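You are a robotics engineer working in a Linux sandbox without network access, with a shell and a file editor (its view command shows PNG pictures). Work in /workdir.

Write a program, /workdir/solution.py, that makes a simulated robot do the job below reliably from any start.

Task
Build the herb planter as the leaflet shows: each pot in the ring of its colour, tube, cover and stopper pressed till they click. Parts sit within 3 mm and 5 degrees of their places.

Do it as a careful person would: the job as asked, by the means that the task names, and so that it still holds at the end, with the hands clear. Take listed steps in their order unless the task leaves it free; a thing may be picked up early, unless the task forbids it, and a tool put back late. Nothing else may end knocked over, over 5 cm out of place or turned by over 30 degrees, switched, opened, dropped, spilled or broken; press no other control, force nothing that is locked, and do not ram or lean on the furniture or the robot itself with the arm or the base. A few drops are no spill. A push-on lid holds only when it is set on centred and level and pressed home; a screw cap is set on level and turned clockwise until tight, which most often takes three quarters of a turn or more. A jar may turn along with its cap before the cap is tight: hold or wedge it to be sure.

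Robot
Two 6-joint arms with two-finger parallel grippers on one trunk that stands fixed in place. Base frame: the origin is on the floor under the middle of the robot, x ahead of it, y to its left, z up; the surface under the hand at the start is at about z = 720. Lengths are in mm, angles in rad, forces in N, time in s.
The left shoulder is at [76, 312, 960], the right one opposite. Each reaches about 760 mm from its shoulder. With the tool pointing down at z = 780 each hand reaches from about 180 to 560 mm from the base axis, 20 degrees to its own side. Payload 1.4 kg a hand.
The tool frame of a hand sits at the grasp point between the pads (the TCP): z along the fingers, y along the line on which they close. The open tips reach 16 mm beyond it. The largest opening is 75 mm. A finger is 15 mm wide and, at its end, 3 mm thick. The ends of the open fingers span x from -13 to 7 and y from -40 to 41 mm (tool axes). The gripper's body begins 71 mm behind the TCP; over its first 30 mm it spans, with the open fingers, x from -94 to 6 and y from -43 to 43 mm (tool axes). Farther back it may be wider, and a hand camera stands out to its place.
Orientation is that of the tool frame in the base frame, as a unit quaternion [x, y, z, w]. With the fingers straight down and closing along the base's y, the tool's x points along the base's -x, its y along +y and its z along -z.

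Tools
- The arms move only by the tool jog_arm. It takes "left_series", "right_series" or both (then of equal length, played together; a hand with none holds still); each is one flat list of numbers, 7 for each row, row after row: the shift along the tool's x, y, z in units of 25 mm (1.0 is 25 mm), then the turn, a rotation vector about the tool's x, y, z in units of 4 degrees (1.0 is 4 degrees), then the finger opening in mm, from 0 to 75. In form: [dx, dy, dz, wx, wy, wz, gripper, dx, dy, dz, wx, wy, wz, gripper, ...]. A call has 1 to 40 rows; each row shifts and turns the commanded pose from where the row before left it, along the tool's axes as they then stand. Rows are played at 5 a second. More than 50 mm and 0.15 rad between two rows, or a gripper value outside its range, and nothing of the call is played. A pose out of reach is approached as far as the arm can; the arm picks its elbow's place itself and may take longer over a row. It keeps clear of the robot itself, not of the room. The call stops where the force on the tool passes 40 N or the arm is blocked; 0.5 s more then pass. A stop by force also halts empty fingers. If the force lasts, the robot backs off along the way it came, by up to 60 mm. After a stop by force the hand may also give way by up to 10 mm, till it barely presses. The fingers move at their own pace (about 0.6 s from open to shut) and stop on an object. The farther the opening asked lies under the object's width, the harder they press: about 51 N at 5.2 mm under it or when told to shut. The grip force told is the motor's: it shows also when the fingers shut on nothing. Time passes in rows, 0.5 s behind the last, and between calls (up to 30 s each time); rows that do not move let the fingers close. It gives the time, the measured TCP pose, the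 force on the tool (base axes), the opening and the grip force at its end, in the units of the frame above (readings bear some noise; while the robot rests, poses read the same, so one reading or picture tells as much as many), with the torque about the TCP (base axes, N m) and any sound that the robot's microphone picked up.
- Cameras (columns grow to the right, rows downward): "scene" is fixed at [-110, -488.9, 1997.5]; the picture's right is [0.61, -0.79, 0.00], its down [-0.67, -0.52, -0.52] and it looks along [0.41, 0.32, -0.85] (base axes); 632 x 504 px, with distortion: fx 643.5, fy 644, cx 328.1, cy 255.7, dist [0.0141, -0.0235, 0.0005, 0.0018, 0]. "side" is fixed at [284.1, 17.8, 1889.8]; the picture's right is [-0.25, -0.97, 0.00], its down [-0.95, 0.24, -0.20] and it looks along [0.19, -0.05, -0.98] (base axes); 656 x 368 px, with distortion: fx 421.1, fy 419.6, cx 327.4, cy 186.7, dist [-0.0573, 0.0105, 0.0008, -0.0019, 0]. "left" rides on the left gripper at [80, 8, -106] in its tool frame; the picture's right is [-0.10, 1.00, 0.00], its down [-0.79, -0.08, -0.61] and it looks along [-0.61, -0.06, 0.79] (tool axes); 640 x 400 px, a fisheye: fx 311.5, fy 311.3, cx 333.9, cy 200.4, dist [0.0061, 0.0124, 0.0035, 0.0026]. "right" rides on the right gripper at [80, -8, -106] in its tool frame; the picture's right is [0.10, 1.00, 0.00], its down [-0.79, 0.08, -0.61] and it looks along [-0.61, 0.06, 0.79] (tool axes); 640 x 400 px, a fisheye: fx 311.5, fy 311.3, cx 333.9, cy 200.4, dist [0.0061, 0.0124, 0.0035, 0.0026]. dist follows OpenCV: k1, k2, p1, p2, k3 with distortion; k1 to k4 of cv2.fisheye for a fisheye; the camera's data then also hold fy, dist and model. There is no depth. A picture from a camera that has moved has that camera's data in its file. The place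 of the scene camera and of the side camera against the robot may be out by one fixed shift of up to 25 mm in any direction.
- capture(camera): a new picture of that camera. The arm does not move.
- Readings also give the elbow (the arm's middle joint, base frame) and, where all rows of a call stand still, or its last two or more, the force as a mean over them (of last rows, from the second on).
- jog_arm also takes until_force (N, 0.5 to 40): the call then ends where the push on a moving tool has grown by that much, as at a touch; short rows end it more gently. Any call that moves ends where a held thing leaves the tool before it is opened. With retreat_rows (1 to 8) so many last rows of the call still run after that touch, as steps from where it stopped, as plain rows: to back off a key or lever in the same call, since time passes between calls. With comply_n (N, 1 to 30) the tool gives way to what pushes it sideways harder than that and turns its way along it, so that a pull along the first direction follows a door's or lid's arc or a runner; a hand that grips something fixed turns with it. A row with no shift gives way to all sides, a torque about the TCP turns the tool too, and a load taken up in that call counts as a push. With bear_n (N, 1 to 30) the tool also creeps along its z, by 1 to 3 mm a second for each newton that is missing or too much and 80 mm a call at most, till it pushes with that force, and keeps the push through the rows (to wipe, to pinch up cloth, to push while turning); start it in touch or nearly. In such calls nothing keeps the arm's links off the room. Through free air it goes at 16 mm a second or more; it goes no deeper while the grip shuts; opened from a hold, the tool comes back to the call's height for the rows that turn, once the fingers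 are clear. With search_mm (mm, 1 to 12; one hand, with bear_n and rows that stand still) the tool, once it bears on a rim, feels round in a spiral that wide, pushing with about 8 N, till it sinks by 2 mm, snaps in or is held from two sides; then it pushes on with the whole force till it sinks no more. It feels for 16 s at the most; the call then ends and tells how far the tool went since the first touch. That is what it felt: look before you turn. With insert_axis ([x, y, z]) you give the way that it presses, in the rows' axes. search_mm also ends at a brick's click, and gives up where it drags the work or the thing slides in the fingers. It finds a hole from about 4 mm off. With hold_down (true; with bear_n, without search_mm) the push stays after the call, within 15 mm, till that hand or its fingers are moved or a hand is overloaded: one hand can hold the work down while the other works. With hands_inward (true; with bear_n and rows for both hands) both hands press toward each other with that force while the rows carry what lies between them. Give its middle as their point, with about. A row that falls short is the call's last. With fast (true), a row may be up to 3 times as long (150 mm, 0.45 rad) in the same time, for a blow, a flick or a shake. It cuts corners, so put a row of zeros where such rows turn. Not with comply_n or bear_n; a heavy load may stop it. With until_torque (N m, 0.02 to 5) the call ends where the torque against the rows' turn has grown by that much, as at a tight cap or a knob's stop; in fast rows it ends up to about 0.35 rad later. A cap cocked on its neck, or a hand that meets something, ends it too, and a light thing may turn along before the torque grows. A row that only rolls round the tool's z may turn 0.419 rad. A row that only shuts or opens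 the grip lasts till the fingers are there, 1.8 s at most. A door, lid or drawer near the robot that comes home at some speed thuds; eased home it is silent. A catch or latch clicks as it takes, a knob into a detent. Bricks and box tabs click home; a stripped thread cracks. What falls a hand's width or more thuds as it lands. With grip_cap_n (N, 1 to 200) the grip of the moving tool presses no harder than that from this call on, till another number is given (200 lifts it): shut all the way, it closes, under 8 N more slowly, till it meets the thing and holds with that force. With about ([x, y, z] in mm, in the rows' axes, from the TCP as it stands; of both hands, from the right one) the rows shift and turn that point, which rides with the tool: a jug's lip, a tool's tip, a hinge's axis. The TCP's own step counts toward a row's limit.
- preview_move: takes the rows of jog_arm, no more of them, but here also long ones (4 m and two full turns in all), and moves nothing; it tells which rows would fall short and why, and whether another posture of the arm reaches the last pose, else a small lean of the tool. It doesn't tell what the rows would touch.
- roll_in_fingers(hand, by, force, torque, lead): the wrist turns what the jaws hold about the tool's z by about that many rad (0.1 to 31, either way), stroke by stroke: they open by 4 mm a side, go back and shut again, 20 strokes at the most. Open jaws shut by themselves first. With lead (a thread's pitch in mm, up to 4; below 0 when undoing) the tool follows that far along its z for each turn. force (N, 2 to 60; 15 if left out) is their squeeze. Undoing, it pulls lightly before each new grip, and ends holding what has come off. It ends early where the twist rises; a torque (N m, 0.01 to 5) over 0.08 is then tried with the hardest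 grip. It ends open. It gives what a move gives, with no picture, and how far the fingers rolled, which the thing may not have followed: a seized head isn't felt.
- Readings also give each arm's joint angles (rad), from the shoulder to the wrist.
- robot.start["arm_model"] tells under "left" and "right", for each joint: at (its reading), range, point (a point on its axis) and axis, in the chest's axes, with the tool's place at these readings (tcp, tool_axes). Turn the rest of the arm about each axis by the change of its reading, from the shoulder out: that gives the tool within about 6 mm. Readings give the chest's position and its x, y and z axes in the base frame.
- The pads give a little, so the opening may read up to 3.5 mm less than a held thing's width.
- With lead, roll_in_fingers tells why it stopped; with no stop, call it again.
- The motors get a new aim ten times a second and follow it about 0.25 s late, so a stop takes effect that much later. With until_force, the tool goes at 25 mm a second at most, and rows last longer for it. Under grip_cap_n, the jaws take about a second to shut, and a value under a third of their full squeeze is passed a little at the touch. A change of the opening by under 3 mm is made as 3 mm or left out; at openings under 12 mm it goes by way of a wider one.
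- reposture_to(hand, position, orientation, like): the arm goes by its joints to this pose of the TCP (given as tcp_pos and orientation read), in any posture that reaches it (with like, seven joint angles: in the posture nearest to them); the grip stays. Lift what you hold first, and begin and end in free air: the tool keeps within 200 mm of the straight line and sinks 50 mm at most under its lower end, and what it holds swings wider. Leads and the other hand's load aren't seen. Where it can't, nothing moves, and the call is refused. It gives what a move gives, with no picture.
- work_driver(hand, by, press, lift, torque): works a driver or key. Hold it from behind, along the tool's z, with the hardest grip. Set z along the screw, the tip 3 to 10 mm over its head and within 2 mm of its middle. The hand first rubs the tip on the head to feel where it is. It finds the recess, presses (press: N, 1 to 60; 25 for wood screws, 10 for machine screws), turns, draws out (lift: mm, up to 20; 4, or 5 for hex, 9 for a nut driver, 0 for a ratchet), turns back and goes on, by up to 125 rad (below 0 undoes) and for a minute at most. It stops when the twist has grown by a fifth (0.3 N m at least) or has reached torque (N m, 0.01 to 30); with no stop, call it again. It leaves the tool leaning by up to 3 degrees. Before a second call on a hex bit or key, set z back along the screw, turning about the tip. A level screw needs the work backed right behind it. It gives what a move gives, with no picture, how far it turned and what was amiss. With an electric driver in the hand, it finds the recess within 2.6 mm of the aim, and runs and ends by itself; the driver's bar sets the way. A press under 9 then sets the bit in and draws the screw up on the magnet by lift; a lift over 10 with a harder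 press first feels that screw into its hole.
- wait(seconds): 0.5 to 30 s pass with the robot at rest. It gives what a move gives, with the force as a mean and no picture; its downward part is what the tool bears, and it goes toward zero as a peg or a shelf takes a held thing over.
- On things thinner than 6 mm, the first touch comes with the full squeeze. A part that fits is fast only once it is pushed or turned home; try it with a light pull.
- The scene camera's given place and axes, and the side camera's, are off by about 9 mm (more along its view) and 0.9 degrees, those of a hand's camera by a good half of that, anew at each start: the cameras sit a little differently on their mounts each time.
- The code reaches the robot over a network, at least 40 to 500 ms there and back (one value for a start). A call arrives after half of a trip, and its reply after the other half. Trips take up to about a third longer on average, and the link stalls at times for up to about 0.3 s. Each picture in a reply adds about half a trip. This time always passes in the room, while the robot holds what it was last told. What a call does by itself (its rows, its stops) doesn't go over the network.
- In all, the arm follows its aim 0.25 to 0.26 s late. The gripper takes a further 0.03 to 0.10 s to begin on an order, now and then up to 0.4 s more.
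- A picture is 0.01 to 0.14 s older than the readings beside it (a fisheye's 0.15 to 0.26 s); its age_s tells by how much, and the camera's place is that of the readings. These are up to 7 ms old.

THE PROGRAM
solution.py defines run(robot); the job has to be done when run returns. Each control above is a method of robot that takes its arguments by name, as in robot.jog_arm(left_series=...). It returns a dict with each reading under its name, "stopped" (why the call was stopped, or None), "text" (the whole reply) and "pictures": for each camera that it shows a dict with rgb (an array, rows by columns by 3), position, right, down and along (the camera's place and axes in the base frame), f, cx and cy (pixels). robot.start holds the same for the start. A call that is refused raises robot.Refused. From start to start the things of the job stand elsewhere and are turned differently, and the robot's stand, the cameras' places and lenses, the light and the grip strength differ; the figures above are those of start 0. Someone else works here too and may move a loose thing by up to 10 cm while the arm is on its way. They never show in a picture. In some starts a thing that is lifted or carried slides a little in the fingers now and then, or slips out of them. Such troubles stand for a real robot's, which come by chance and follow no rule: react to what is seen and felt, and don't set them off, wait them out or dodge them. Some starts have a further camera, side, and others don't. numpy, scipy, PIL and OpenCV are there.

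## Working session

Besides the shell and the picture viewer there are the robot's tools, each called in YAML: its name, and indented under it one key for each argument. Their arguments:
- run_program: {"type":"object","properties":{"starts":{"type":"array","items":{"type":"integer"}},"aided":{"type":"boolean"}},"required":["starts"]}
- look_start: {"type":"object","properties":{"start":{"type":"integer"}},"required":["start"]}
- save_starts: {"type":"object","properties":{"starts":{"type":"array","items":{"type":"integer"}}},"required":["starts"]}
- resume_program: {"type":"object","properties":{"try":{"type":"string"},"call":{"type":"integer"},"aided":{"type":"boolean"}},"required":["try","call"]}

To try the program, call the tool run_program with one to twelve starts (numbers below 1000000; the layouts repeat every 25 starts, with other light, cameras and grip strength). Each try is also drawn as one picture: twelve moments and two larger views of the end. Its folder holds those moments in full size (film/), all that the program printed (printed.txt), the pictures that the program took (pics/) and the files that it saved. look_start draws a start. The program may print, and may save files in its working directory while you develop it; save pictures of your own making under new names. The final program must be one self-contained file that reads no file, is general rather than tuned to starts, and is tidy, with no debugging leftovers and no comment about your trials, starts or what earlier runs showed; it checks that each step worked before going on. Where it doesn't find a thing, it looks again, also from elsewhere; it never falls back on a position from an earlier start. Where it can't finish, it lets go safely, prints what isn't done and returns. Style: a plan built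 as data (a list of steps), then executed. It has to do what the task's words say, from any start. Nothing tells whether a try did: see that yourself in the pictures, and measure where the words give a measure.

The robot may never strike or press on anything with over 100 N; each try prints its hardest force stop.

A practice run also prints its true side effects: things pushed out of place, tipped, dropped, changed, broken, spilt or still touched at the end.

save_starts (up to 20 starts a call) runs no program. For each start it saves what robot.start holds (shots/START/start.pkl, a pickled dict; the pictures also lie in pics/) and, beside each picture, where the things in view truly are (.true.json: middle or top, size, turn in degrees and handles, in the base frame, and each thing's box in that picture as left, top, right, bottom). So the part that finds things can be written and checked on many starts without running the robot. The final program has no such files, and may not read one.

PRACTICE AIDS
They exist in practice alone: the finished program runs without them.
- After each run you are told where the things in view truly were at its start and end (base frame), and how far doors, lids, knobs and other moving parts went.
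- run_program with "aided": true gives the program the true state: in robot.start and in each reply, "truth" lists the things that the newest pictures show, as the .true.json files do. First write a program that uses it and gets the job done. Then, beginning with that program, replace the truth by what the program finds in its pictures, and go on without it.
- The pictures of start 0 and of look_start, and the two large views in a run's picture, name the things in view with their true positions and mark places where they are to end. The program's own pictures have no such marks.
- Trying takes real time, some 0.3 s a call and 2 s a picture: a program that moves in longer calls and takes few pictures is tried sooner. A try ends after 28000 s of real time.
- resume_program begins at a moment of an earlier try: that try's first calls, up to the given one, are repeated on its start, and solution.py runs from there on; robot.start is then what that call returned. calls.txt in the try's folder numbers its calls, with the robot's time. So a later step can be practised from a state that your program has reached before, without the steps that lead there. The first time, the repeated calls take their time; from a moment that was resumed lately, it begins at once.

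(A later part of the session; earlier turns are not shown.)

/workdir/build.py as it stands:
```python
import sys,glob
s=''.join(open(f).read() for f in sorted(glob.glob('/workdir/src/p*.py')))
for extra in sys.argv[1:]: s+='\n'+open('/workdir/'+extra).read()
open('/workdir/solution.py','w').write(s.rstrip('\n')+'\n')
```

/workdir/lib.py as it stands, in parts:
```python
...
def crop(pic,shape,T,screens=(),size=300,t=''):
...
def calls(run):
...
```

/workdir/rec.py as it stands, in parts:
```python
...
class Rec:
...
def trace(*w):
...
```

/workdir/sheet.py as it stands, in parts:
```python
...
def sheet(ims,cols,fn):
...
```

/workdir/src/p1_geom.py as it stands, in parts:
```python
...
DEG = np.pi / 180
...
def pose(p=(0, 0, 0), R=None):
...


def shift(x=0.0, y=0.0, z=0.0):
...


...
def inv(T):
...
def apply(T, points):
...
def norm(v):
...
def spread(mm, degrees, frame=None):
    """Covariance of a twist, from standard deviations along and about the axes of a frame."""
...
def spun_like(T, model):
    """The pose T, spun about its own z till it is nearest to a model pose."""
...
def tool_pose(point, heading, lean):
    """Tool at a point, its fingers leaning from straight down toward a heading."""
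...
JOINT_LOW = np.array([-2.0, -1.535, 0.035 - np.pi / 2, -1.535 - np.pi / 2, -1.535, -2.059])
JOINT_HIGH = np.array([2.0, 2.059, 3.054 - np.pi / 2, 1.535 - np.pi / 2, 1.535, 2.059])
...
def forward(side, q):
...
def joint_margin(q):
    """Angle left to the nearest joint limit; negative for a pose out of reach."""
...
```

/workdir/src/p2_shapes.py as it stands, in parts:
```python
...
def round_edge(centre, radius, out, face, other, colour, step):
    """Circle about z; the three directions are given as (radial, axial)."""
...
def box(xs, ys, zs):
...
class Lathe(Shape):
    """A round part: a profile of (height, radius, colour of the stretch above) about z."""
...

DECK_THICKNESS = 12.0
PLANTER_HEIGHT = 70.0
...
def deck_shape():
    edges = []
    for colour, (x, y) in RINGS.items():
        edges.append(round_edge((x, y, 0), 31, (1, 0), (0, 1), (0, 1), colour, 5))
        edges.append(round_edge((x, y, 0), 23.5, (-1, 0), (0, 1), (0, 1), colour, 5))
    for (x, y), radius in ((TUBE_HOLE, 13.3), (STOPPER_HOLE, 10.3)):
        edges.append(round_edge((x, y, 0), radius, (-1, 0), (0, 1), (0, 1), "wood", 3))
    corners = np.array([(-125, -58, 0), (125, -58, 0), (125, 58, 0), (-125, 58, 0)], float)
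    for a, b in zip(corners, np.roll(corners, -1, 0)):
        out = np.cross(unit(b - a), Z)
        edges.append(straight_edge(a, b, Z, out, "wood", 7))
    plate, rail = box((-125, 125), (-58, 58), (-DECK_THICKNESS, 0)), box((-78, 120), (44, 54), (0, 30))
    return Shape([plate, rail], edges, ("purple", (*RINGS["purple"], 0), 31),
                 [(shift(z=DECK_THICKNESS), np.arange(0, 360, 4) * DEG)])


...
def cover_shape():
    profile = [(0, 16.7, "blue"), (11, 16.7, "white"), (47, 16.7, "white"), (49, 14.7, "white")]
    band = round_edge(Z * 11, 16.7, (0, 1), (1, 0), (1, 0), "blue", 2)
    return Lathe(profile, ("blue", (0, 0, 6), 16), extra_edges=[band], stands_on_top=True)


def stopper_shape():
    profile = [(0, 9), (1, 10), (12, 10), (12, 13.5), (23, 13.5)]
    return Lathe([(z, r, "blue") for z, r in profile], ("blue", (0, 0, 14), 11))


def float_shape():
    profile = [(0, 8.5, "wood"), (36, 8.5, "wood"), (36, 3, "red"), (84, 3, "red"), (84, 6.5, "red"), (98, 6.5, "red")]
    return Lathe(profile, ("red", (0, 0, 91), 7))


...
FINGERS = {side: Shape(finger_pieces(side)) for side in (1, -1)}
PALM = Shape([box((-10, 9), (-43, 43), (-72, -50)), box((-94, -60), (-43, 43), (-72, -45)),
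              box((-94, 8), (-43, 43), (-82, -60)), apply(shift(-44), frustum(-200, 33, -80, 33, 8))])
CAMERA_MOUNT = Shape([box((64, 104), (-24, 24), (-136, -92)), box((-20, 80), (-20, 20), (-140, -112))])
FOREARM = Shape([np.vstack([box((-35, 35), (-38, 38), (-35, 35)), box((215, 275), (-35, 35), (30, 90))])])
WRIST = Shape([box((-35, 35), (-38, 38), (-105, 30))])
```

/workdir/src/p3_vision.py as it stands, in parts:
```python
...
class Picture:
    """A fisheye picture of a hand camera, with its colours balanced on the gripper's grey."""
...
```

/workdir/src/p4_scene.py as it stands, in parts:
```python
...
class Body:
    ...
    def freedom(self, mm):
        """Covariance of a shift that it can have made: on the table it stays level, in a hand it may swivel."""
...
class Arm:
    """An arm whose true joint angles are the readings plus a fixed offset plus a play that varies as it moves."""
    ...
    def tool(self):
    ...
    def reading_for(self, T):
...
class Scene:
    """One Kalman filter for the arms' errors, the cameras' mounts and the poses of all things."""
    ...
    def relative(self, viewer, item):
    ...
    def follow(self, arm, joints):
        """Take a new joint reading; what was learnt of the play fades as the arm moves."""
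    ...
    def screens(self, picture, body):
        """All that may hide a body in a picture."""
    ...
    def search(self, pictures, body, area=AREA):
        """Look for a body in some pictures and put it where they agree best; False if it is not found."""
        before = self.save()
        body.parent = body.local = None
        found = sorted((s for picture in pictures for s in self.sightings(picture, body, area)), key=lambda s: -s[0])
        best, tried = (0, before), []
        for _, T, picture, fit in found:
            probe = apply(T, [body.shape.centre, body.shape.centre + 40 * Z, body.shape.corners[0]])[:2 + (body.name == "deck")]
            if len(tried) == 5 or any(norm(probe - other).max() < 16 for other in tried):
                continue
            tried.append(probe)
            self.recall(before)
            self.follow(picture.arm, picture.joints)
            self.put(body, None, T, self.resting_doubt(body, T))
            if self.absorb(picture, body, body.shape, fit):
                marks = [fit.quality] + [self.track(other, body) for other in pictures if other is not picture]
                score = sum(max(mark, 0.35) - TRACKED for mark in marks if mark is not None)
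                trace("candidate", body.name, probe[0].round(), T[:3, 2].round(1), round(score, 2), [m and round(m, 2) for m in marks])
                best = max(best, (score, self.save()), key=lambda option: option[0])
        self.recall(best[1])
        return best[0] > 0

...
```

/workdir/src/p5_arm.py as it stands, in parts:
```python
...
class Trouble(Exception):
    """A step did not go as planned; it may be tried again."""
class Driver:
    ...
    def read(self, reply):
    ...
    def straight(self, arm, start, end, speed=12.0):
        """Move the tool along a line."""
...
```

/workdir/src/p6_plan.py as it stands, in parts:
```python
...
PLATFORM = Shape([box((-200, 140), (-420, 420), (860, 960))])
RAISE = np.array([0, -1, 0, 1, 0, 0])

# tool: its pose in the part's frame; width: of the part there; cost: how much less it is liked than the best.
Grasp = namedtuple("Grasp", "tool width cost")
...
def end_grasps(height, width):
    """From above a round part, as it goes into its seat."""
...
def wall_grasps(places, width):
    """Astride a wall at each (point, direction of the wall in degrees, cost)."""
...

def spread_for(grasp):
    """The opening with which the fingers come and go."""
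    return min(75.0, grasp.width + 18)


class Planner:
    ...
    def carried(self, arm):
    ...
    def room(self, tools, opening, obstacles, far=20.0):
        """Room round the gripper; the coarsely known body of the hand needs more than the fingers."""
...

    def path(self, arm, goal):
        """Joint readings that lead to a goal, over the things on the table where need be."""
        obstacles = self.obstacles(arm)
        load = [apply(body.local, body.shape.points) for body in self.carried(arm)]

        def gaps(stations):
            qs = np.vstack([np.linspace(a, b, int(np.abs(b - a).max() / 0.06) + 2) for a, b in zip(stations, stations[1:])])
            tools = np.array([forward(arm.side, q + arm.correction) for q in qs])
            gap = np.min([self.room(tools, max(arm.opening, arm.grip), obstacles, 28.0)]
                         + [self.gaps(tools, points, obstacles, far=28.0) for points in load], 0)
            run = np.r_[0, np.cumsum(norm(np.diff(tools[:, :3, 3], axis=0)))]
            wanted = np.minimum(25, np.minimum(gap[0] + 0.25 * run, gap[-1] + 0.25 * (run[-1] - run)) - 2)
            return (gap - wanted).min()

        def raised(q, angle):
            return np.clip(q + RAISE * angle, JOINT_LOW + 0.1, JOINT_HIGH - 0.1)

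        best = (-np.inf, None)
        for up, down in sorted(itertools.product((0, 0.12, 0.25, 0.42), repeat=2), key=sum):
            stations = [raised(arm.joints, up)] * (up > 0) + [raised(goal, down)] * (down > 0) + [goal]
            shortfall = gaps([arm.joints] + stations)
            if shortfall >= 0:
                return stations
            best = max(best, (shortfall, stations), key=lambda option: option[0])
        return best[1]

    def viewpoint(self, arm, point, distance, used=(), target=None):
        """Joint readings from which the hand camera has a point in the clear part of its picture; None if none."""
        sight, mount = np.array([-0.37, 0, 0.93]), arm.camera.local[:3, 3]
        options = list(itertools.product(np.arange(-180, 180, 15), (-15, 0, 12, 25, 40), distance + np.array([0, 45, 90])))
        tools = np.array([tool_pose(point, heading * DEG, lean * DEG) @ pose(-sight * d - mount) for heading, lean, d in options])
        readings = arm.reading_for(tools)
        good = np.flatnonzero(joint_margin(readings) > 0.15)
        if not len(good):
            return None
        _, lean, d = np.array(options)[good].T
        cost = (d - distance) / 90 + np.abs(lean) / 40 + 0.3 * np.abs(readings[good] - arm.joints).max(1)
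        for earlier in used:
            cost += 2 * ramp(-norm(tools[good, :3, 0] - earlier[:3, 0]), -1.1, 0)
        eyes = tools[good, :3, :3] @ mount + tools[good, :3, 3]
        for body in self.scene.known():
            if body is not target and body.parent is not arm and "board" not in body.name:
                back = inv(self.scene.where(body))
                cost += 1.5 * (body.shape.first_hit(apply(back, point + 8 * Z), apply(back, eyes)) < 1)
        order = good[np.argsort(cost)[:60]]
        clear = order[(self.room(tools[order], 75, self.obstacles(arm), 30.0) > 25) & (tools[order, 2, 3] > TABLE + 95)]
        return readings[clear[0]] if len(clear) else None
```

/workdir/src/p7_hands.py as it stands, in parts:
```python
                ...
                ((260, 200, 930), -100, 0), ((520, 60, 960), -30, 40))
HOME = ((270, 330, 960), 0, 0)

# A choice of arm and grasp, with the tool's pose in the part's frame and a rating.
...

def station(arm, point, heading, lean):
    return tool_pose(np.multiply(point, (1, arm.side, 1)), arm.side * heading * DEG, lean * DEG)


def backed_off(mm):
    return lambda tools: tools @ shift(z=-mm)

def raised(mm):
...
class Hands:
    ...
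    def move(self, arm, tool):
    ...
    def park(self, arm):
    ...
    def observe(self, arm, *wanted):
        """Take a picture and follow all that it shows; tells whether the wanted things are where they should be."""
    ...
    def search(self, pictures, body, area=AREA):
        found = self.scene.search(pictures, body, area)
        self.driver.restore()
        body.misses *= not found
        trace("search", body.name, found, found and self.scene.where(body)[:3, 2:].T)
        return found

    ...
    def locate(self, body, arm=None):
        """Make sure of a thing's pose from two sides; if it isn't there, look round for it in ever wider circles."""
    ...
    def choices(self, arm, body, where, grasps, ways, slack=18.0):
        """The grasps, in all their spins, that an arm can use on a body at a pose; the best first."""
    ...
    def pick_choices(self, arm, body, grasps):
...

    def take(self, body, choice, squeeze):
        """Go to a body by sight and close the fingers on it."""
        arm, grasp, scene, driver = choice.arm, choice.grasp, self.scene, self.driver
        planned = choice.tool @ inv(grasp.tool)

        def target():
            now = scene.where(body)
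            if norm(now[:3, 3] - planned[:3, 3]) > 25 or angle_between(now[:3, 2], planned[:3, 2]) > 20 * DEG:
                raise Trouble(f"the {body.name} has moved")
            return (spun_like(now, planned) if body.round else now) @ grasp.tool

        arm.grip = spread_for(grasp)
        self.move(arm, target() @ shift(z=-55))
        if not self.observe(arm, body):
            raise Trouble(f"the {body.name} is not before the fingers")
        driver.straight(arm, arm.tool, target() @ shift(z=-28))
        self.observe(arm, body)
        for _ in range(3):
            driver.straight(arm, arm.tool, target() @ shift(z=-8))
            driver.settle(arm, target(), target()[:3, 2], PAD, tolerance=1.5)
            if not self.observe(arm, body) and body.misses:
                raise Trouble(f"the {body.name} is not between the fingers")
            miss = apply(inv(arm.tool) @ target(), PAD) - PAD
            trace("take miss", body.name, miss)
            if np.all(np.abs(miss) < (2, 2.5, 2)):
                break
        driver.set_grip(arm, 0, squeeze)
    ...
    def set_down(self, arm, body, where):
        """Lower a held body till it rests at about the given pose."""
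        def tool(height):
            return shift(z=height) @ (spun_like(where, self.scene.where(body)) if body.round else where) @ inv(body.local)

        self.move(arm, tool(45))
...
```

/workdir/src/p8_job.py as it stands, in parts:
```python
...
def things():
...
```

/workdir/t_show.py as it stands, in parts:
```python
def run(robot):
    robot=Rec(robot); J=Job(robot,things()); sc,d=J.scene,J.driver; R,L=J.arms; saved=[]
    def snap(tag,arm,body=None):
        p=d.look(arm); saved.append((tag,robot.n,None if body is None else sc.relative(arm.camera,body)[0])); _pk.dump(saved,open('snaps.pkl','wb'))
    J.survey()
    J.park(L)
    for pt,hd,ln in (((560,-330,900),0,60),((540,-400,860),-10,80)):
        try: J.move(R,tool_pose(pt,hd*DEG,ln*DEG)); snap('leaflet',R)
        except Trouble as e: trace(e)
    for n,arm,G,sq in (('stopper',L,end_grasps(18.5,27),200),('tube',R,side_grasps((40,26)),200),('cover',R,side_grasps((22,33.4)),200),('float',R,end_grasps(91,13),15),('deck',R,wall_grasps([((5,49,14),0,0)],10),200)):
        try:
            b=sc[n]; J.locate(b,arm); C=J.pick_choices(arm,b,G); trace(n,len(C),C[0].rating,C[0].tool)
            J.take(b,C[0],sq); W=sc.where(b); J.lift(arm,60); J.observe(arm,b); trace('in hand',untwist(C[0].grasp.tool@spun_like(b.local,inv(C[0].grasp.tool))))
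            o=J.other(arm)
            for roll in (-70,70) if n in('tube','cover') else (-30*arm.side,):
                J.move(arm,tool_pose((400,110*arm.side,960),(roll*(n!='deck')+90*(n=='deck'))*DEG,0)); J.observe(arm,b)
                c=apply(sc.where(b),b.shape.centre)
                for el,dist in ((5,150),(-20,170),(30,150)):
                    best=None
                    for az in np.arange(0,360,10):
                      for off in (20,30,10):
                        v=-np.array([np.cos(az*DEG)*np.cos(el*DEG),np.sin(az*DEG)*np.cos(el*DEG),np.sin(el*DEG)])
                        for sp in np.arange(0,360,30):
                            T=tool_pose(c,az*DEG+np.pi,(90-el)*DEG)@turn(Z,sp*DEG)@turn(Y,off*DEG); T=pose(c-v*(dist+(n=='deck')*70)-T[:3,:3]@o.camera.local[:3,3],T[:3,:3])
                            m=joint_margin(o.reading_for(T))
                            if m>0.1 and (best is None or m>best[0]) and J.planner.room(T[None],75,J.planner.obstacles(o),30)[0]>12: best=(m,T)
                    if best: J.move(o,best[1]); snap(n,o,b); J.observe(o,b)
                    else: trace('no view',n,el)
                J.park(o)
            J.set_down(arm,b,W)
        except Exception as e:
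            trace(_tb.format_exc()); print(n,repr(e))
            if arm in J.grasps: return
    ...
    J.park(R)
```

View /workdir/v/a.jpg

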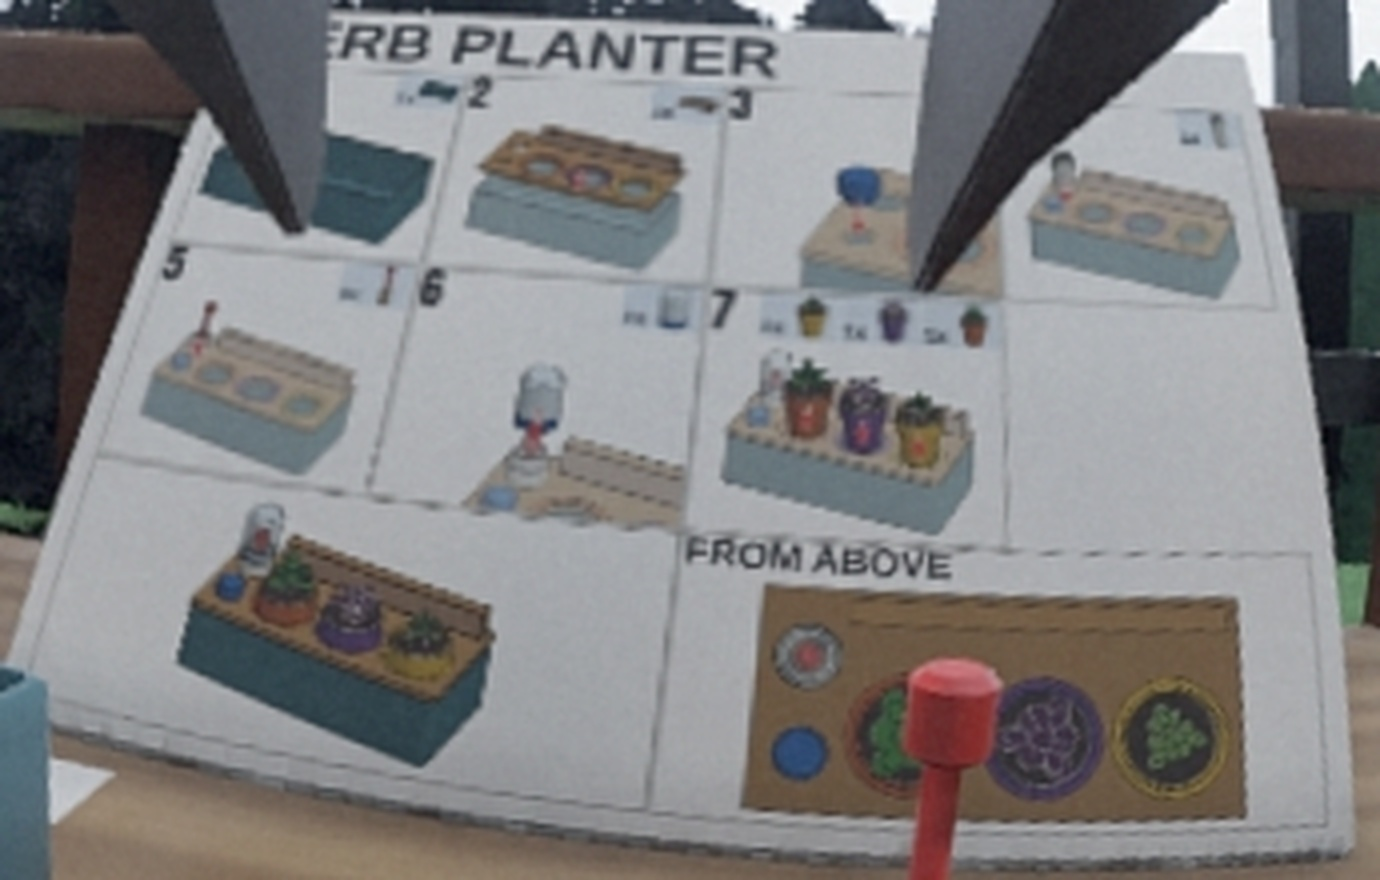

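```bash
cd /workdir && export OMP_NUM_THREADS=1 && python - <<'E'
s=open('src/p6_plan.py').read()
a=s.index('    def path('); b=s.index('    def viewpoint(')
s=s[:a]+'''    def path(self, arm, goal):
        """Joint readings that lead to a goal, round or over the things in the way."""
        obstacles = self.obstacles(arm)
        load = [apply(body.local, body.shape.points) for body in self.carried(arm)]

        def gaps(qs):
            tools = np.array([forward(arm.side, q + arm.correction) for q in qs])
            return tools, np.min([self.room(tools, max(arm.opening, arm.grip), obstacles, 28.0)]
                                 + [self.gaps(tools, points, obstacles, far=28.0) for points in load], 0)

        ends, end_gaps = gaps([arm.joints, goal])

        def shortfall(a, b):
            tools, gap = gaps(np.linspace(a, b, int(np.abs(b - a).max() / 0.05) + 2))
            wanted = end_gaps + 0.2 * norm(tools[:, None, :3, 3] - ends[:, :3, 3]) - 2
            return max(0, (np.minimum(25, wanted.min(1)) - gap).max())

        def detours(q, tool):
            options = [q] + [np.clip(q + RAISE * angle, JOINT_LOW + 0.1, JOINT_HIGH - 0.1) for angle in (0.12, 0.25, 0.42)]
            options += [arm.reading_for(tool @ shift(z=-mm)) for mm in (70, 150)]
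            return [(option, shortfall(q, option)) for option in options if option is q or joint_margin(option) > 0.05]

        if shortfall(arm.joints, goal) == 0:
            return [goal]
        best, home = (np.inf, None), arm.reading_for(station(arm, *HOME))
        pairs = sorted(itertools.product(detours(arm.joints, ends[0]), detours(goal, ends[1])),
                       key=lambda pair: norm(pair[0][0] - arm.joints) + norm(pair[1][0] - goal))
        for via, ((up, first), (down, last)) in itertools.product(([], [home]), pairs):
            if max(first, last) < best[0]:
                stations = [up, *via, down]
                worst = max(first, last, *(shortfall(a, b) for a, b in zip(stations, stations[1:])))
                if worst < best[0]:
                    best = (worst, stations[up is arm.joints:] + [goal] * (down is not goal))
                if worst == 0:
                    break
        if best[0] > 12:
            raise Trouble(f"the {arm.name} arm has no clear path")
        return best[1]

'''+s[b:]
s=s.replace('''def spread_for(''','''def station(arm, point, heading, lean):
    """A tool pose given for the left arm (angles in degrees), mirrored for the right one."""
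    return tool_pose(np.multiply(point, (1, arm.side, 1)), arm.side * heading * DEG, lean * DEG)


def spread_for(''').replace("RAISE = np.array([0, -1, 0, 1, 0, 0])\n","RAISE = np.array([0, -1, 0, 1, 0, 0])\nHOME = ((270, 330, 960), 0, 0)\n")
open('src/p6_plan.py','w').write(s)
s=open('src/p7_hands.py').read()
s=s.replace("HOME = ((270, 330, 960), 0, 0)\n","").replace('''def station(arm, point, heading, lean):
    return tool_pose(np.multiply(point, (1, arm.side, 1)), arm.side * heading * DEG, lean * DEG)


''','')
s=s.replace('''        driver.straight(arm, arm.tool, target() @ shift(z=-28))
        self.observe(arm, body)
''','''        driver.straight(arm, arm.tool, target() @ shift(z=-28))
        if not self.observe(arm, body) and body.misses:
            raise Trouble(f"the {body.name} is not before the fingers")
''')
open('src/p7_hands.py','w').write(s)
s=open('t_show.py').read()
a=s.index("    J.park(L)\n"); b=s.index("    for n,arm,G")
s=s[:a]+s[b:]
s=s.replace("""            b=sc[n]; J.locate(b,arm); C=J.pick_choices(arm,b,G); trace(n,len(C),C[0].rating,C[0].tool)
            J.take(b,C[0],sq); W""","""            b=sc[n]
            for k in range(3):
                try:
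                    J.locate(b,arm); C=J.pick_choices(arm,b,G); trace(n,len(C),C[0].rating); J.take(b,C[0],sq); break
                except Trouble as e: trace(e); d.straight(arm,arm.tool,arm.tool@shift(z=-40))
            W""")
s=s.replace("if best: J.move(o,best[1]); snap(n,o,b); J.observe(o,b)\n                    else: trace('no view',n,el)","""try: J.move(o,best[1]); snap(n,o,b); J.observe(o,b)
                    except Exception as e: trace('no view',n,el,repr(e))""").replace(">12: best",">25: best")
s=s.replace("trace(_tb.format_exc())","trace(_tb.format_exc()[-600:])")
open('t_show.py','w').write(s)
E
sed -i 's/\[m and round(m, 2) for m in marks\]/[m and round(float(m), 2) for m in marks]/; s/round(score, 2)/round(float(score), 2)/' src/p4_scene.py
sed -i 's/found and self.scene.where(body)\[:3, 2:\].T)/found and self.scene.where(body)[:3, 2:].T.ravel())/' src/p7_hands.py
python build.py rec.py t_show.py && python -c "import solution"
```

```text
(no output)
```

run_program:
  starts: [1,3]
  aided: true

```text
start 1: the program ran to its end; ended at 517 s after 325 calls; force stops 0; side effects: none; picture: runs/014_start1/film.png
truly, at the start (base frame, mm): teal planter middle [565.0, 50.0, 755.0], turned -90.0 degrees; planter deck middle [371.0, -239.0, 751.0], turned -88.0 degrees; basil pot middle [564.0, 235.0, 778.0], turned 58.0 degrees; purple basil pot middle [444.0, 236.0, 777.0], turned -131.0 degrees; oregano pot middle [319.0, 229.0, 776.0], turned 70.0 degrees; level float middle [532.0, -242.0, 779.0], turned -88.0 degrees; gauge tube middle [467.0, -208.0, 745.0], turned 160.0 degrees; gauge cover middle [493.0, -340.0, 747.0], turned -100.0 degrees; filler stopper middle [566.0, 305.0, 741.0], turned -83.0 degrees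; herb pot board middle [457.0, 341.0, 725.0], turned -92.0 degrees; planter parts board middle [451.0, -236.0, 734.0], turned -88.0 degrees
truly, at the end (base frame, mm): teal planter middle [565.0, 50.0, 755.0], turned -90.0 degrees; planter deck middle [370.0, -239.0, 751.0], turned -88.0 degrees; basil pot middle [564.0, 235.0, 778.0], turned 58.0 degrees; purple basil pot middle [444.0, 236.0, 777.0], turned -131.0 degrees; oregano pot middle [319.0, 229.0, 776.0], turned 70.0 degrees; level float middle [531.0, -242.0, 779.0], turned -73.0 degrees; gauge tube middle [464.0, -210.0, 745.0], turned 160.0 degrees; gauge cover middle [492.0, -339.0, 747.0], turned 174.0 degrees; filler stopper middle [566.0, 305.0, 741.0], turned -83.0 degrees; herb pot board middle [457.0, 341.0, 725.0], turned -92.0 degrees; planter parts board middle [451.0, -236.0, 734.0], turned -88.0 degrees; red towel middle [499.0, 602.0, 742.0], its own corners [[456.0, 497.0, 746.0], [588.0, 537.0, 723.0], [509.0, 564.0, 780.0], [400.0, 709.0, 723.0]], 19% lying open
stopper TypeError("float() argument must be a string or a real number, not 'NoneType'")

start 3: the program ran to its end; ended at 169 s after 92 calls; force stops 0; side effects: pl stopper is still touched; picture: runs/014_start3/film.png
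truly, at the start (base frame, mm): teal planter middle [565.0, 0.0, 755.0], turned -90.0 degrees; planter deck middle [349.0, -377.0, 751.0], turned -128.0 degrees; basil pot middle [528.0, 302.0, 778.0], turned 72.0 degrees; purple basil pot middle [394.0, 230.0, 777.0], turned -99.0 degrees; oregano pot middle [624.0, 295.0, 776.0], turned 91.0 degrees; level float middle [515.0, -314.0, 779.0], turned -96.0 degrees; gauge tube middle [535.0, -365.0, 745.0], turned -107.0 degrees; gauge cover middle [416.0, -175.0, 747.0], turned -13.0 degrees; filler stopper middle [571.0, 194.0, 741.0], turned -81.0 degrees; herb pot board middle [470.0, 282.0, 725.0], turned -88.0 degrees; planter parts board middle [436.0, -295.0, 734.0], turned -96.0 degrees; red towel middle [499.0, 552.0, 742.0], its own corners [[456.0, 447.0, 746.0], [587.0, 487.0, 723.0], [509.0, 514.0, 780.0], [400.0, 660.0, 723.0]], 19% lying open
truly, at the end (base frame, mm): teal planter middle [565.0, 0.0, 755.0], turned -90.0 degrees; planter deck middle [349.0, -377.0, 751.0], turned -128.0 degrees; basil pot middle [528.0, 302.0, 778.0], turned 72.0 degrees; purple basil pot middle [394.0, 230.0, 777.0], turned -99.0 degrees; oregano pot middle [624.0, 295.0, 776.0], turned 91.0 degrees; level float middle [515.0, -314.0, 779.0], turned -96.0 degrees; gauge tube middle [535.0, -365.0, 745.0], turned -107.0 degrees; gauge cover middle [416.0, -175.0, 747.0], turned -13.0 degrees; filler stopper middle [401.0, 113.0, 945.0], turned -111.0 degrees; planter parts board middle [436.0, -295.0, 734.0], turned -96.0 degrees; herb pot board middle [470.0, 282.0, 725.0], turned -88.0 degrees
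stopper Trouble('the left arm cannot reach')
```

```bash
cd /workdir && export OMP_NUM_THREADS=1 && grep  "take miss\|gripped\|in hand\|no view\|search.*False" runs/014_start1/trace.txt | cut -c1-150; grep settle runs/014_start1/trace.txt | cut -c1-100|head -20; cat > sn2.py <<'E'
from lib import *
import sys
B={b.name:b for b in things()}; ims=[]
for run in sys.argv[2:]:
    C=calls(run); S=pickle.load(open(f'runs/{run}/snaps.pkl','rb'))
    for t,n,T in S:
        cam,d=list(C[n][2]['pictures'].items())[0]
        if t in sys.argv[1].split(','): ims.append(crop(Picture(d,Arm(cam)),B[t].shape,T,size=400 if t!='deck' else 640,t=f'{t} {n}'))
sheet(ims,min(5,len(ims)),'v/a.jpg')
E
python sn2.py tube,cover,float,stopper 014_start1 014_start3
```

```text
[105] in hand [-692.59  307.87 -595.55   -0.43    2.31   -0.  ]
[132] take miss tube [-0.01  0.34 -0.26]
[133] gripped 25.1 53.0
[136] in hand [-4.55 -0.09  1.13 -0.   -0.    0.  ]
[140] no view tube 5 TypeError("'NoneType' object is not subscriptable")
[140] no view tube -20 TypeError("'NoneType' object is not subscriptable")
[140] no view tube 30 TypeError("'NoneType' object is not subscriptable")
[144] no view tube 5 TypeError("'NoneType' object is not subscriptable")
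[144] no view tube -20 TypeError("'NoneType' object is not subscriptable")
[144] no view tube 30 TypeError("'NoneType' object is not subscriptable")
[174] take miss cover [-0.94 -0.61  0.52]
[175] gripped 32.0 52.8
[178] in hand [ 0.3   0.    1.39  0.    0.   -0.  ]
[187] no view cover -20 TypeError("'NoneType' object is not subscriptable")
[197] no view cover 5 TypeError("'NoneType' object is not subscriptable")
[197] no view cover -20 TypeError("'NoneType' object is not subscriptable")
[199] no view cover 30 Trouble('the left arm was stopped: None')
[238] take miss float [ 1.64  0.04 -0.09]
[239] gripped 12.7 14.9
[242] in hand [-0.4  -0.68  3.86 -0.01  0.02  0.  ]
[294] take miss deck [ 0.31 -0.21 -0.85]
[295] gripped 12.7 53.1
[298] in hand [ 0.48  2.1   1.63  0.01 -0.    0.  ]
[307] no view deck -20 TypeError("'NoneType' object is not subscriptable")
[76] settle left [ 0.01 -0.18  0.05 -0.15 -0.27  0.14] [ 0.77 -0.75  1.68]
[78] settle left [ 0.01 -0.07  0.17 -0.03  0.13  0.08] [-0.86  0.42 -0.26]
[98] settle left [-0.07 -0.1   0.01 -0.17  0.03  0.04] [ 0.98 -0.55  1.18]
[100] settle left [-0.07 -0.15  0.13  0.12 -0.08 -0.07] [-0.65 -0.93  0.37]
[129] settle right [ 0.03  0.15 -0.73  0.35  0.11 -0.  ] [2.61 1.18 1.4 ]
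[131] settle right [-0.09  0.26 -0.33  0.35  0.11 -0.  ] [-0.23 -0.58 -0.74]
[151] settle right [-0.05  0.15 -0.32  0.26 -0.01  0.09] [ 0.58 -0.23  0.11]
[173] settle right [ 0.11 -0.09  0.31 -0.55  0.1  -0.05] [ 0.81  1.02 -0.49]
[207] settle right [-0.01 -0.31 -0.23 -0.49  0.28  0.06] [4.82 0.26 2.91]
[209] settle right [-0.01  0.38 -0.23  0.2  -0.   -0.29] [-0.84 -0.09 -1.72]
[231] settle right [-0.07  0.22  0.13  0.    0.07  0.14] [-1.2  -0.71 -2.23]
[233] settle right [-0.07  0.22 -0.15  0.35  0.07  0.14] [-1.2  -0.72 -0.98]
[235] settle right [-0.07 -0.18  0.36  0.    0.07  0.14] [-1.47 -0.77 -0.03]
[237] settle right [-0.07 -0.12  0.36  0.06  0.07  0.14] [-1.86 -0.83 -0.48]
[269] settle right [ 0.13  0.11 -0.29  0.06 -0.29 -0.25] [0.82 0.35 0.44]
[291] settle right [ 0.3  -0.46  0.22 -0.45 -0.21 -0.06] [1.73 1.85 2.11]
[293] settle right [ 0.02 -0.06 -0.13  0.12  0.02 -0.23] [0.31 0.38 0.8 ]
[320] settle right [-0.08 -0.08 -0.36  0.54 -0.24  0.18] [ 0.84 -0.99  1.93]
```

View /workdir/v/a.jpg

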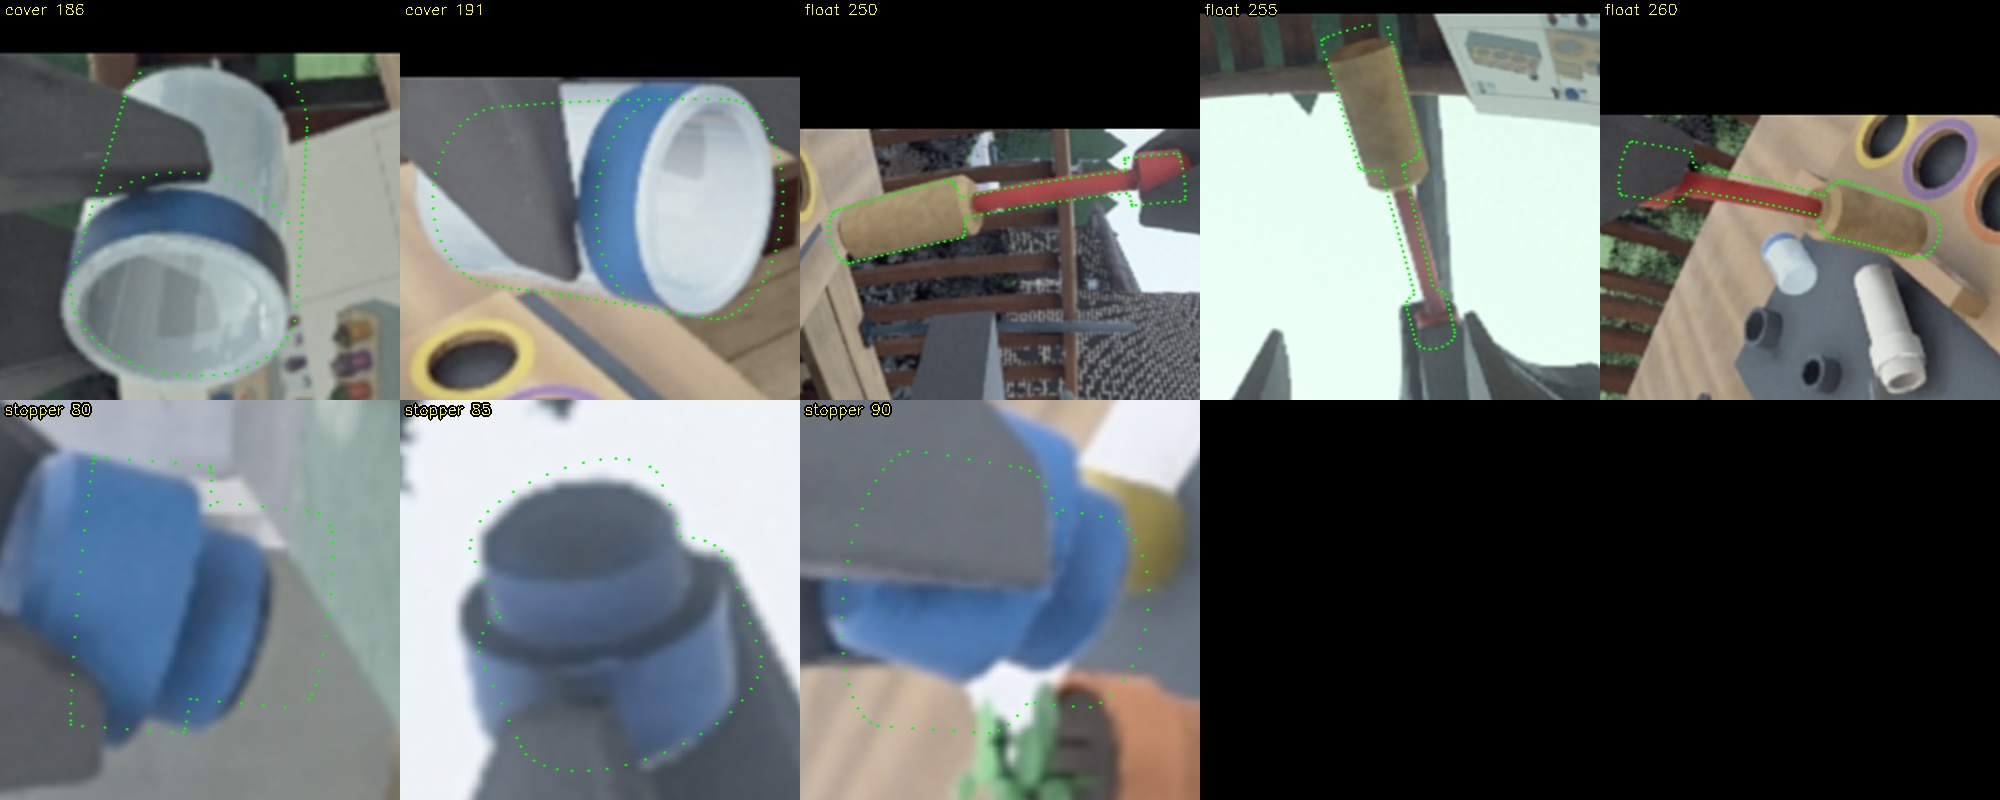

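```bash
cd /workdir && export OMP_NUM_THREADS=1 && python sn2.py deck 014_start1; grep -n "observe.*stopper\|Error" runs/014_start1/trace.txt | cut -c1-200 | head -20; grep -B8 TypeError runs/014_start1/trace.txt | head -14 | cut -c1-200
```

```text
216:[46] observe left {'stopper': 0.69, 'pot board': 0.95, 'orange pot': 0.72, 'purple pot': 0.88, 'yellow pot': 0.85}
223:[50] observe left {'stopper': 0.89, 'pot board': 1.0, 'parts board': 0.8, 'planter': 0.8, 'orange pot': 0.71, 'purple pot': 0.95}
228:[54] observe left {'stopper': 0.69, 'orange pot': 0.71, 'purple pot': 0.8}
231:[57] observe left {'stopper': 0.0, 'orange pot': 0.63, 'purple pot': 0.95}
238:[62] observe left {'stopper': 0.66, 'pot board': 0.97, 'orange pot': 0.67, 'purple pot': 0.92, 'yellow pot': 0.84}
245:[66] observe left {'stopper': 0.98, 'pot board': 1.0, 'parts board': 0.75, 'planter': 0.86, 'orange pot': 0.73, 'purple pot': 0.97}
250:[70] observe left {'stopper': 0.63, 'orange pot': 0.71, 'purple pot': 0.67}
254:[73] observe left {'stopper': 0.64, 'orange pot': 0.71, 'purple pot': 0.8}
260:[79] observe left {'stopper': 0.0, 'planter': 0.69, 'orange pot': 0.75, 'purple pot': 0.94}
267:[84] observe left {'stopper': 0.58, 'pot board': 1.0, 'orange pot': 0.7, 'purple pot': 0.87, 'yellow pot': 0.84}
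274:[88] observe left {'stopper': 0.94, 'pot board': 1.0, 'parts board': 0.78, 'planter': 0.82, 'orange pot': 0.75, 'purple pot': 0.95}
279:[92] observe left {'stopper': 0.58, 'orange pot': 0.63, 'purple pot': 0.82}
283:[95] observe left {'stopper': 0.61, 'orange pot': 0.77, 'purple pot': 0.91}
288:[101] observe left {'stopper': 0.0, 'orange pot': 0.64, 'purple pot': 0.97}
293:[105] observe left {'stopper': 0.0, 'planter': 0.71, 'orange pot': 0.69, 'purple pot': 0.84}
308:TypeError: float() argument must be a string or a real number, not 'NoneType'
352:[140] no view tube 5 TypeError("'NoneType' object is not subscriptable")
353:[140] no view tube -20 TypeError("'NoneType' object is not subscriptable")
354:[140] no view tube 30 TypeError("'NoneType' object is not subscriptable")
361:[144] no view tube 5 TypeError("'NoneType' object is not subscriptable")
[109] chi purple pot 0 5 0.98
[109] Traceback (most recent call last):
  File "solution.py", line 1455, in run
    J.move(arm,tool_pose((400,110*arm.side,960),(roll*(n!='deck')+90*(n=='deck'))*DEG,0)); J.observe(arm,b)
                                                                                           ~~~~~~~~~^^^^^^^
  File "solution.py", line 1255, in observe
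    trace("observe", arm.name, {b.name: round(float(m), 2) for b, m in marks.items() if m is not None or b in wanted})
                                              ~~~~~^^^
TypeError: float() argument must be a string or a real number, not 'NoneType'
--
[136] chi float 0 0 0.79
[136] observe right {'tube': 0.92, 'parts board': 1.0, 'deck': 0.96, 'float': 0.79}
[136] in hand [-4.55 -0.09  1.13 -0.   -0.    0.  ]
[140] chi tube 0 2 0.95
```

View /workdir/v/a.jpg

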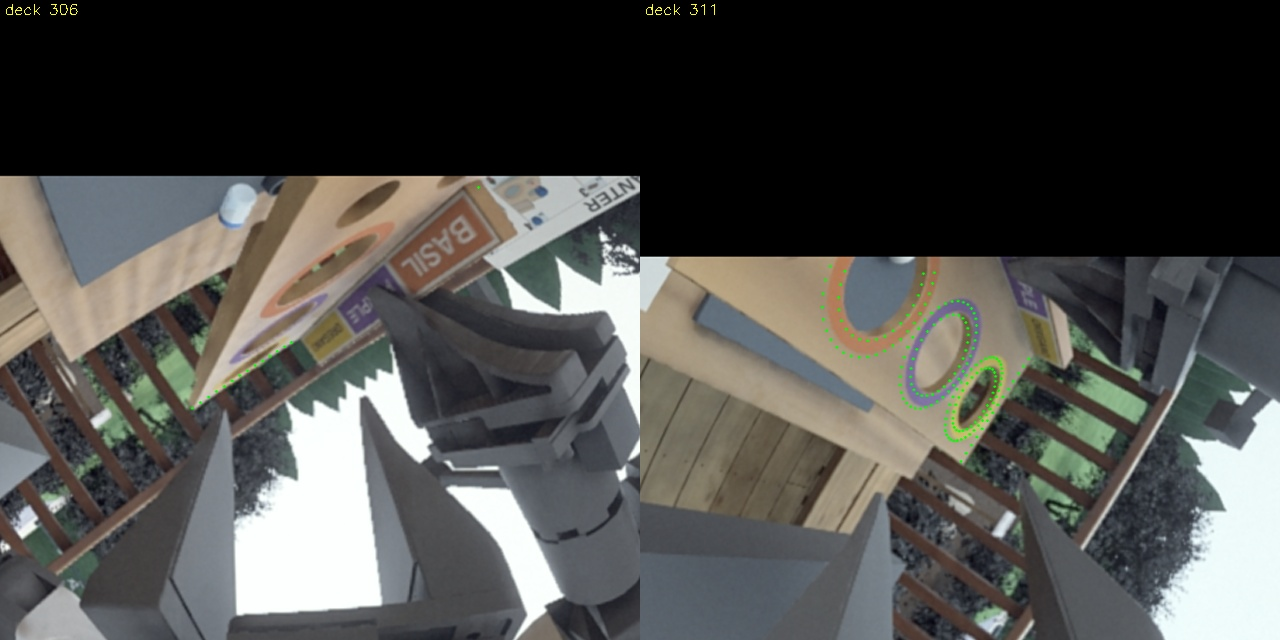

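```bash
cd /workdir && export OMP_NUM_THREADS=1 && cat >> rec.py <<'E'
_pi=Picture.__init__
def _pinit(s,d,arm): _pi(s,d,arm); s.n=Rec.me.n
Picture.__init__=_pinit
_tk=Scene.track; _kf=None
def _track(sc,pic,body):
    global _kf
    if _kf is None: _kf=open('tracks.pkl','wb')
    sc.follow(pic.arm,pic.joints); ex,H=sc.relative(pic.arm.camera,body); S=H@sc.P@H.T+spread(.5,.3,pose(body.shape.centre))+body.freedom(1)
    names={id(PALM):'PALM',id(CAMERA_MOUNT):'CAMERA_MOUNT',id(FINGERS[1]):'F1',id(FINGERS[-1]):'F-1',id(FOREARM):'FOREARM',id(WRIST):'WRIST',**{id(b.shape):b.name for b in sc.bodies.values()}}
    scr=[(names.get(id(s)),T,m) for s,T,m in sc.screens(pic,body)]
    q=_tk(sc,pic,body)
    if pic.n==Rec.me.n: _pk.dump(dict(n=pic.n,name=body.name,ex=ex,S=S,scr=scr,q=q,T=sc.relative(pic.arm.camera,body)[0],parent=getattr(body.parent,'name',None),arm=pic.arm.name),_kf); _kf.flush()
    return q
Scene.track=_track
E
cat >> lib.py <<'E'
def tracks(run):
    C=calls(run); out=[]; P={}
    SH={'PALM':PALM,'CAMERA_MOUNT':CAMERA_MOUNT,'F1':FINGERS[1],'F-1':FINGERS[-1],'FOREARM':FOREARM,'WRIST':WRIST,**{b.name:b.shape for b in things()}}
    class T(dict):
        @property
        def pic(t):
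            if t['n'] not in P: P[t['n']]=Picture(C[t['n']][2]['pictures'][t['arm']],Arm(t['arm']))
            return P[t['n']]
    with open(f'/workdir/runs/{run}/tracks.pkl','rb') as f:
        while True:
            try: t=T(pickle.load(f))
            except Exception: return out
            t['scr']=[(SH[n],P_,m) for n,P_,m in t['scr'] if n in SH]; t['shape']=SH.get(t['name']); t['run']=run; out.append(t)
E
sed -i 's/{b.name: round(float(m), 2) for b, m/{b.name: m and round(float(m), 2) for b, m/' src/p7_hands.py
python - <<'E'
s=open('src/p2_shapes.py').read()
s=s.replace("profile = [(0, 9), (1, 10), (12, 10), (12, 13.5), (23, 13.5)]","profile = [(0, 9), (1, 10), (9, 10), (9, 13.5), (21, 13.5), (23, 11.5)]")
s=s.replace('''[(0, 8.5, "wood"), (36, 8.5, "wood"), (36, 3, "red"), (84, 3, "red"), (84, 6.5, "red"), (98, 6.5, "red")]''','''[(0, 7, "wood"), (2, 8.5, "wood"), (36, 8.5, "wood"), (38, 6.5, "wood"), (38, 3, "red"), (85, 3, "red"),
               (85, 6.5, "red"), (96.5, 6.5, "red"), (98, 5, "red")]''')
s=s.replace('''[(0, 16.7, "blue"), (11, 16.7, "white"), (47, 16.7, "white"), (49, 14.7, "white")]
    band = round_edge(Z * 11, 16.7, (0, 1), (1, 0), (1, 0), "blue", 2)
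    return Lathe(profile, ("blue", (0, 0, 6), 16), extra_edges=[band], stands_on_top=True)''','''[(0, 16.5, "white"), (1.5, 16.8, "blue"), (10.5, 16.8, "white"), (46, 16.5, "white"), (49, 14, "white")]
    band = [round_edge(Z * z, 16.8, (0, out), (1, 0), (1, 0), "blue", 2) for z, out in ((1.5, -1), (10.5, 1))]
    return Lathe(profile, ("blue", (0, 0, 6), 16), extra_edges=band, stands_on_top=True)''')
s=s.replace("box((-78, 120), (44, 54), (0, 30))","box((-78, 120), (44, 58), (0, 28))").replace("DECK_THICKNESS = 12.0","DECK_THICKNESS = 15.0")
open('src/p2_shapes.py','w').write(s)
s=open('t_show.py').read()
s=s.replace("wall_grasps([((5,49,14),0,0)],10)","wall_grasps([((5,51,14),0,0)],14)").replace("end_grasps(18.5,27)","end_grasps(16.5,27)")
s=s.replace("for roll in (-70,70) if n in('tube','cover') else (-30*arm.side,):","for roll in (-20,30) if n in('tube','cover') else (-30*arm.side,):")
s=s.replace("tool_pose((400,110*arm.side,960),(roll*(n!='deck')+90*(n=='deck'))*DEG,0))","tool_pose((400,110*arm.side,960) if n!='deck' else (430,-120,1040),(roll*(n!='deck')+90*(n=='deck'))*DEG,30*DEG*(n=='deck')))")
s=s.replace("for el,dist in ((5,150),(-20,170),(30,150)):","for el,dist in ((5,150),(-20,170),(30,150)) if n!='deck' else ((0,150),(-15,150),(-30,150),(-45,150)):").replace("for off in (20,30,10):","for off in (28,36,20):").replace(">25: best",">18: best")
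s=s.replace("end_grasps(91,13),15),","end_grasps(91,13),15),('purple pot',L,end_grasps(51,54),15),")
s=s.replace("J.set_down(arm,b,W)","J.set_down(arm,b,spun_like(W,W) )")
open('t_show.py','w').write(s)
s=open('src/p7_hands.py').read()
s=s.replace('''        def tool(height):
            return shift(z=height) @ (spun_like(where, self.scene.where(body)) if body.round else where) @ inv(body.local)
''','''        planned = self.place_choices(arm, body, where, 45)
        if not planned:
            raise Trouble(f"the {body.name} cannot be set down there")
        where = planned[0].tool @ body.local

        def tool(height):
            return shift(z=height) @ where @ inv(body.local)
''')
s=s.replace('''    def take(self''','''    def place_choices(self, arm, body, where, rise, grasps=None):
        """How a body can be brought down to a pose: by some grasps, or as it is held now."""
        grasps = grasps or [self.grasps[arm]._replace(tool=inv(body.local))]
        return self.choices(arm, body, where, grasps, (backed_off(30), raised(rise)), slack=8)

    def take(self''')
open('src/p7_hands.py','w').write(s)
E
python build.py rec.py t_show.py && python -c "import solution"
```

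```text
(no output)
```

run_program:
  starts: [4,7]
  aided: true

```text
start 4: the program ran to its end; ended at 462 s after 296 calls; force stops 0; side effects: none; picture: runs/015_start4/film.png
truly, at the start (base frame, mm): teal planter middle [551.0, -60.0, 755.0], turned -99.0 degrees; planter deck middle [444.0, -403.0, 751.0], turned -80.0 degrees; basil pot middle [553.0, 150.0, 778.0], turned -88.0 degrees; purple basil pot middle [380.0, 187.0, 777.0], turned 116.0 degrees; oregano pot middle [639.0, 231.0, 776.0], turned 167.0 degrees; level float middle [575.0, -389.0, 779.0], turned -90.0 degrees; gauge tube middle [559.0, -312.0, 745.0], turned 155.0 degrees; gauge cover middle [562.0, -250.0, 747.0], turned -162.0 degrees; filler stopper middle [558.0, 333.0, 741.0], turned 131.0 degrees; herb pot board middle [508.0, 236.0, 725.0], turned -91.0 degrees; planter parts board middle [495.0, -379.0, 734.0], turned -90.0 degrees
truly, at the end (base frame, mm): teal planter middle [551.0, -60.0, 755.0], turned -99.0 degrees; planter deck middle [443.0, -403.0, 751.0], turned -80.0 degrees; basil pot middle [553.0, 150.0, 778.0], turned -88.0 degrees; purple basil pot middle [378.0, 187.0, 777.0], turned 175.0 degrees; oregano pot middle [639.0, 231.0, 776.0], turned 167.0 degrees; level float middle [641.0, -387.0, 739.0], turned -82.0 degrees; gauge tube middle [557.0, -312.0, 745.0], turned 155.0 degrees; gauge cover middle [562.0, -251.0, 747.0], turned -81.0 degrees; filler stopper middle [557.0, 333.0, 741.0], turned 11.0 degrees; planter parts board middle [495.0, -379.0, 734.0], turned -90.0 degrees; herb pot board middle [508.0, 236.0, 725.0], turned -91.0 degrees; red towel middle [549.0, 502.0, 742.0], its own corners [[506.0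, 397.0, 746.0], [638.0, 437.0, 723.0], [559.0, 464.0, 780.0], [450.0, 609.0, 723.0]], 19% lying open
cover IndexError('list index out of range')

start 7: the program ran to its end; ended at 405 s after 215 calls; force stops 0; side effects: pl cover is still touched; picture: runs/015_start7/film.png
truly, at the start (base frame, mm): teal planter middle [515.0, -50.0, 755.0], turned -90.0 degrees; planter deck middle [290.0, -383.0, 751.0], turned -91.0 degrees; basil pot middle [526.0, 211.0, 778.0], turned -68.0 degrees; purple basil pot middle [393.0, 179.0, 777.0], turned -94.0 degrees; oregano pot middle [554.0, 131.0, 776.0], turned 97.0 degrees; level float middle [486.0, -364.0, 779.0], turned -91.0 degrees; gauge tube middle [388.0, -386.0, 745.0], turned 35.0 degrees; gauge cover middle [447.0, -297.0, 747.0], turned -96.0 degrees; filler stopper middle [382.0, 249.0, 741.0], turned -53.0 degrees; herb pot board middle [418.0, 233.0, 725.0], turned -89.0 degrees; planter parts board middle [406.0, -352.0, 734.0], turned -91.0 degrees
truly, at the end (base frame, mm): teal planter middle [515.0, -50.0, 755.0], turned -90.0 degrees; planter deck middle [290.0, -383.0, 751.0], turned -91.0 degrees; basil pot middle [526.0, 211.0, 778.0], turned -68.0 degrees; purple basil pot middle [393.0, 179.0, 777.0], turned -94.0 degrees; oregano pot middle [554.0, 131.0, 776.0], turned 97.0 degrees; level float middle [486.0, -364.0, 779.0], turned -91.0 degrees; gauge tube middle [388.0, -386.0, 745.0], turned 35.0 degrees; gauge cover middle [456.0, -306.0, 746.0], turned 1.0 degrees; filler stopper middle [381.0, 247.0, 741.0], turned -53.0 degrees; planter parts board middle [406.0, -352.0, 734.0], turned -91.0 degrees; planter leaflet middle [730.0, -308.0, 853.0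], turned -84.0 degrees; herb pot board middle [418.0, 233.0, 725.0], turned -89.0 degrees; red towel middle [449.0, 502.0, 742.0], its own corners [[406.0, 397.0, 746.0], [538.0, 437.0, 723.0], [459.0, 464.0, 780.0], [350.0, 610.0, 723.0]], 19% lying open
tube KeyError(<<run_path>.Arm object at 0x7f175107a660>)
cover Trouble('the right arm was stopped: stopped (right hand): the held thing left the tool; the commanded pose is now the measured one')
```

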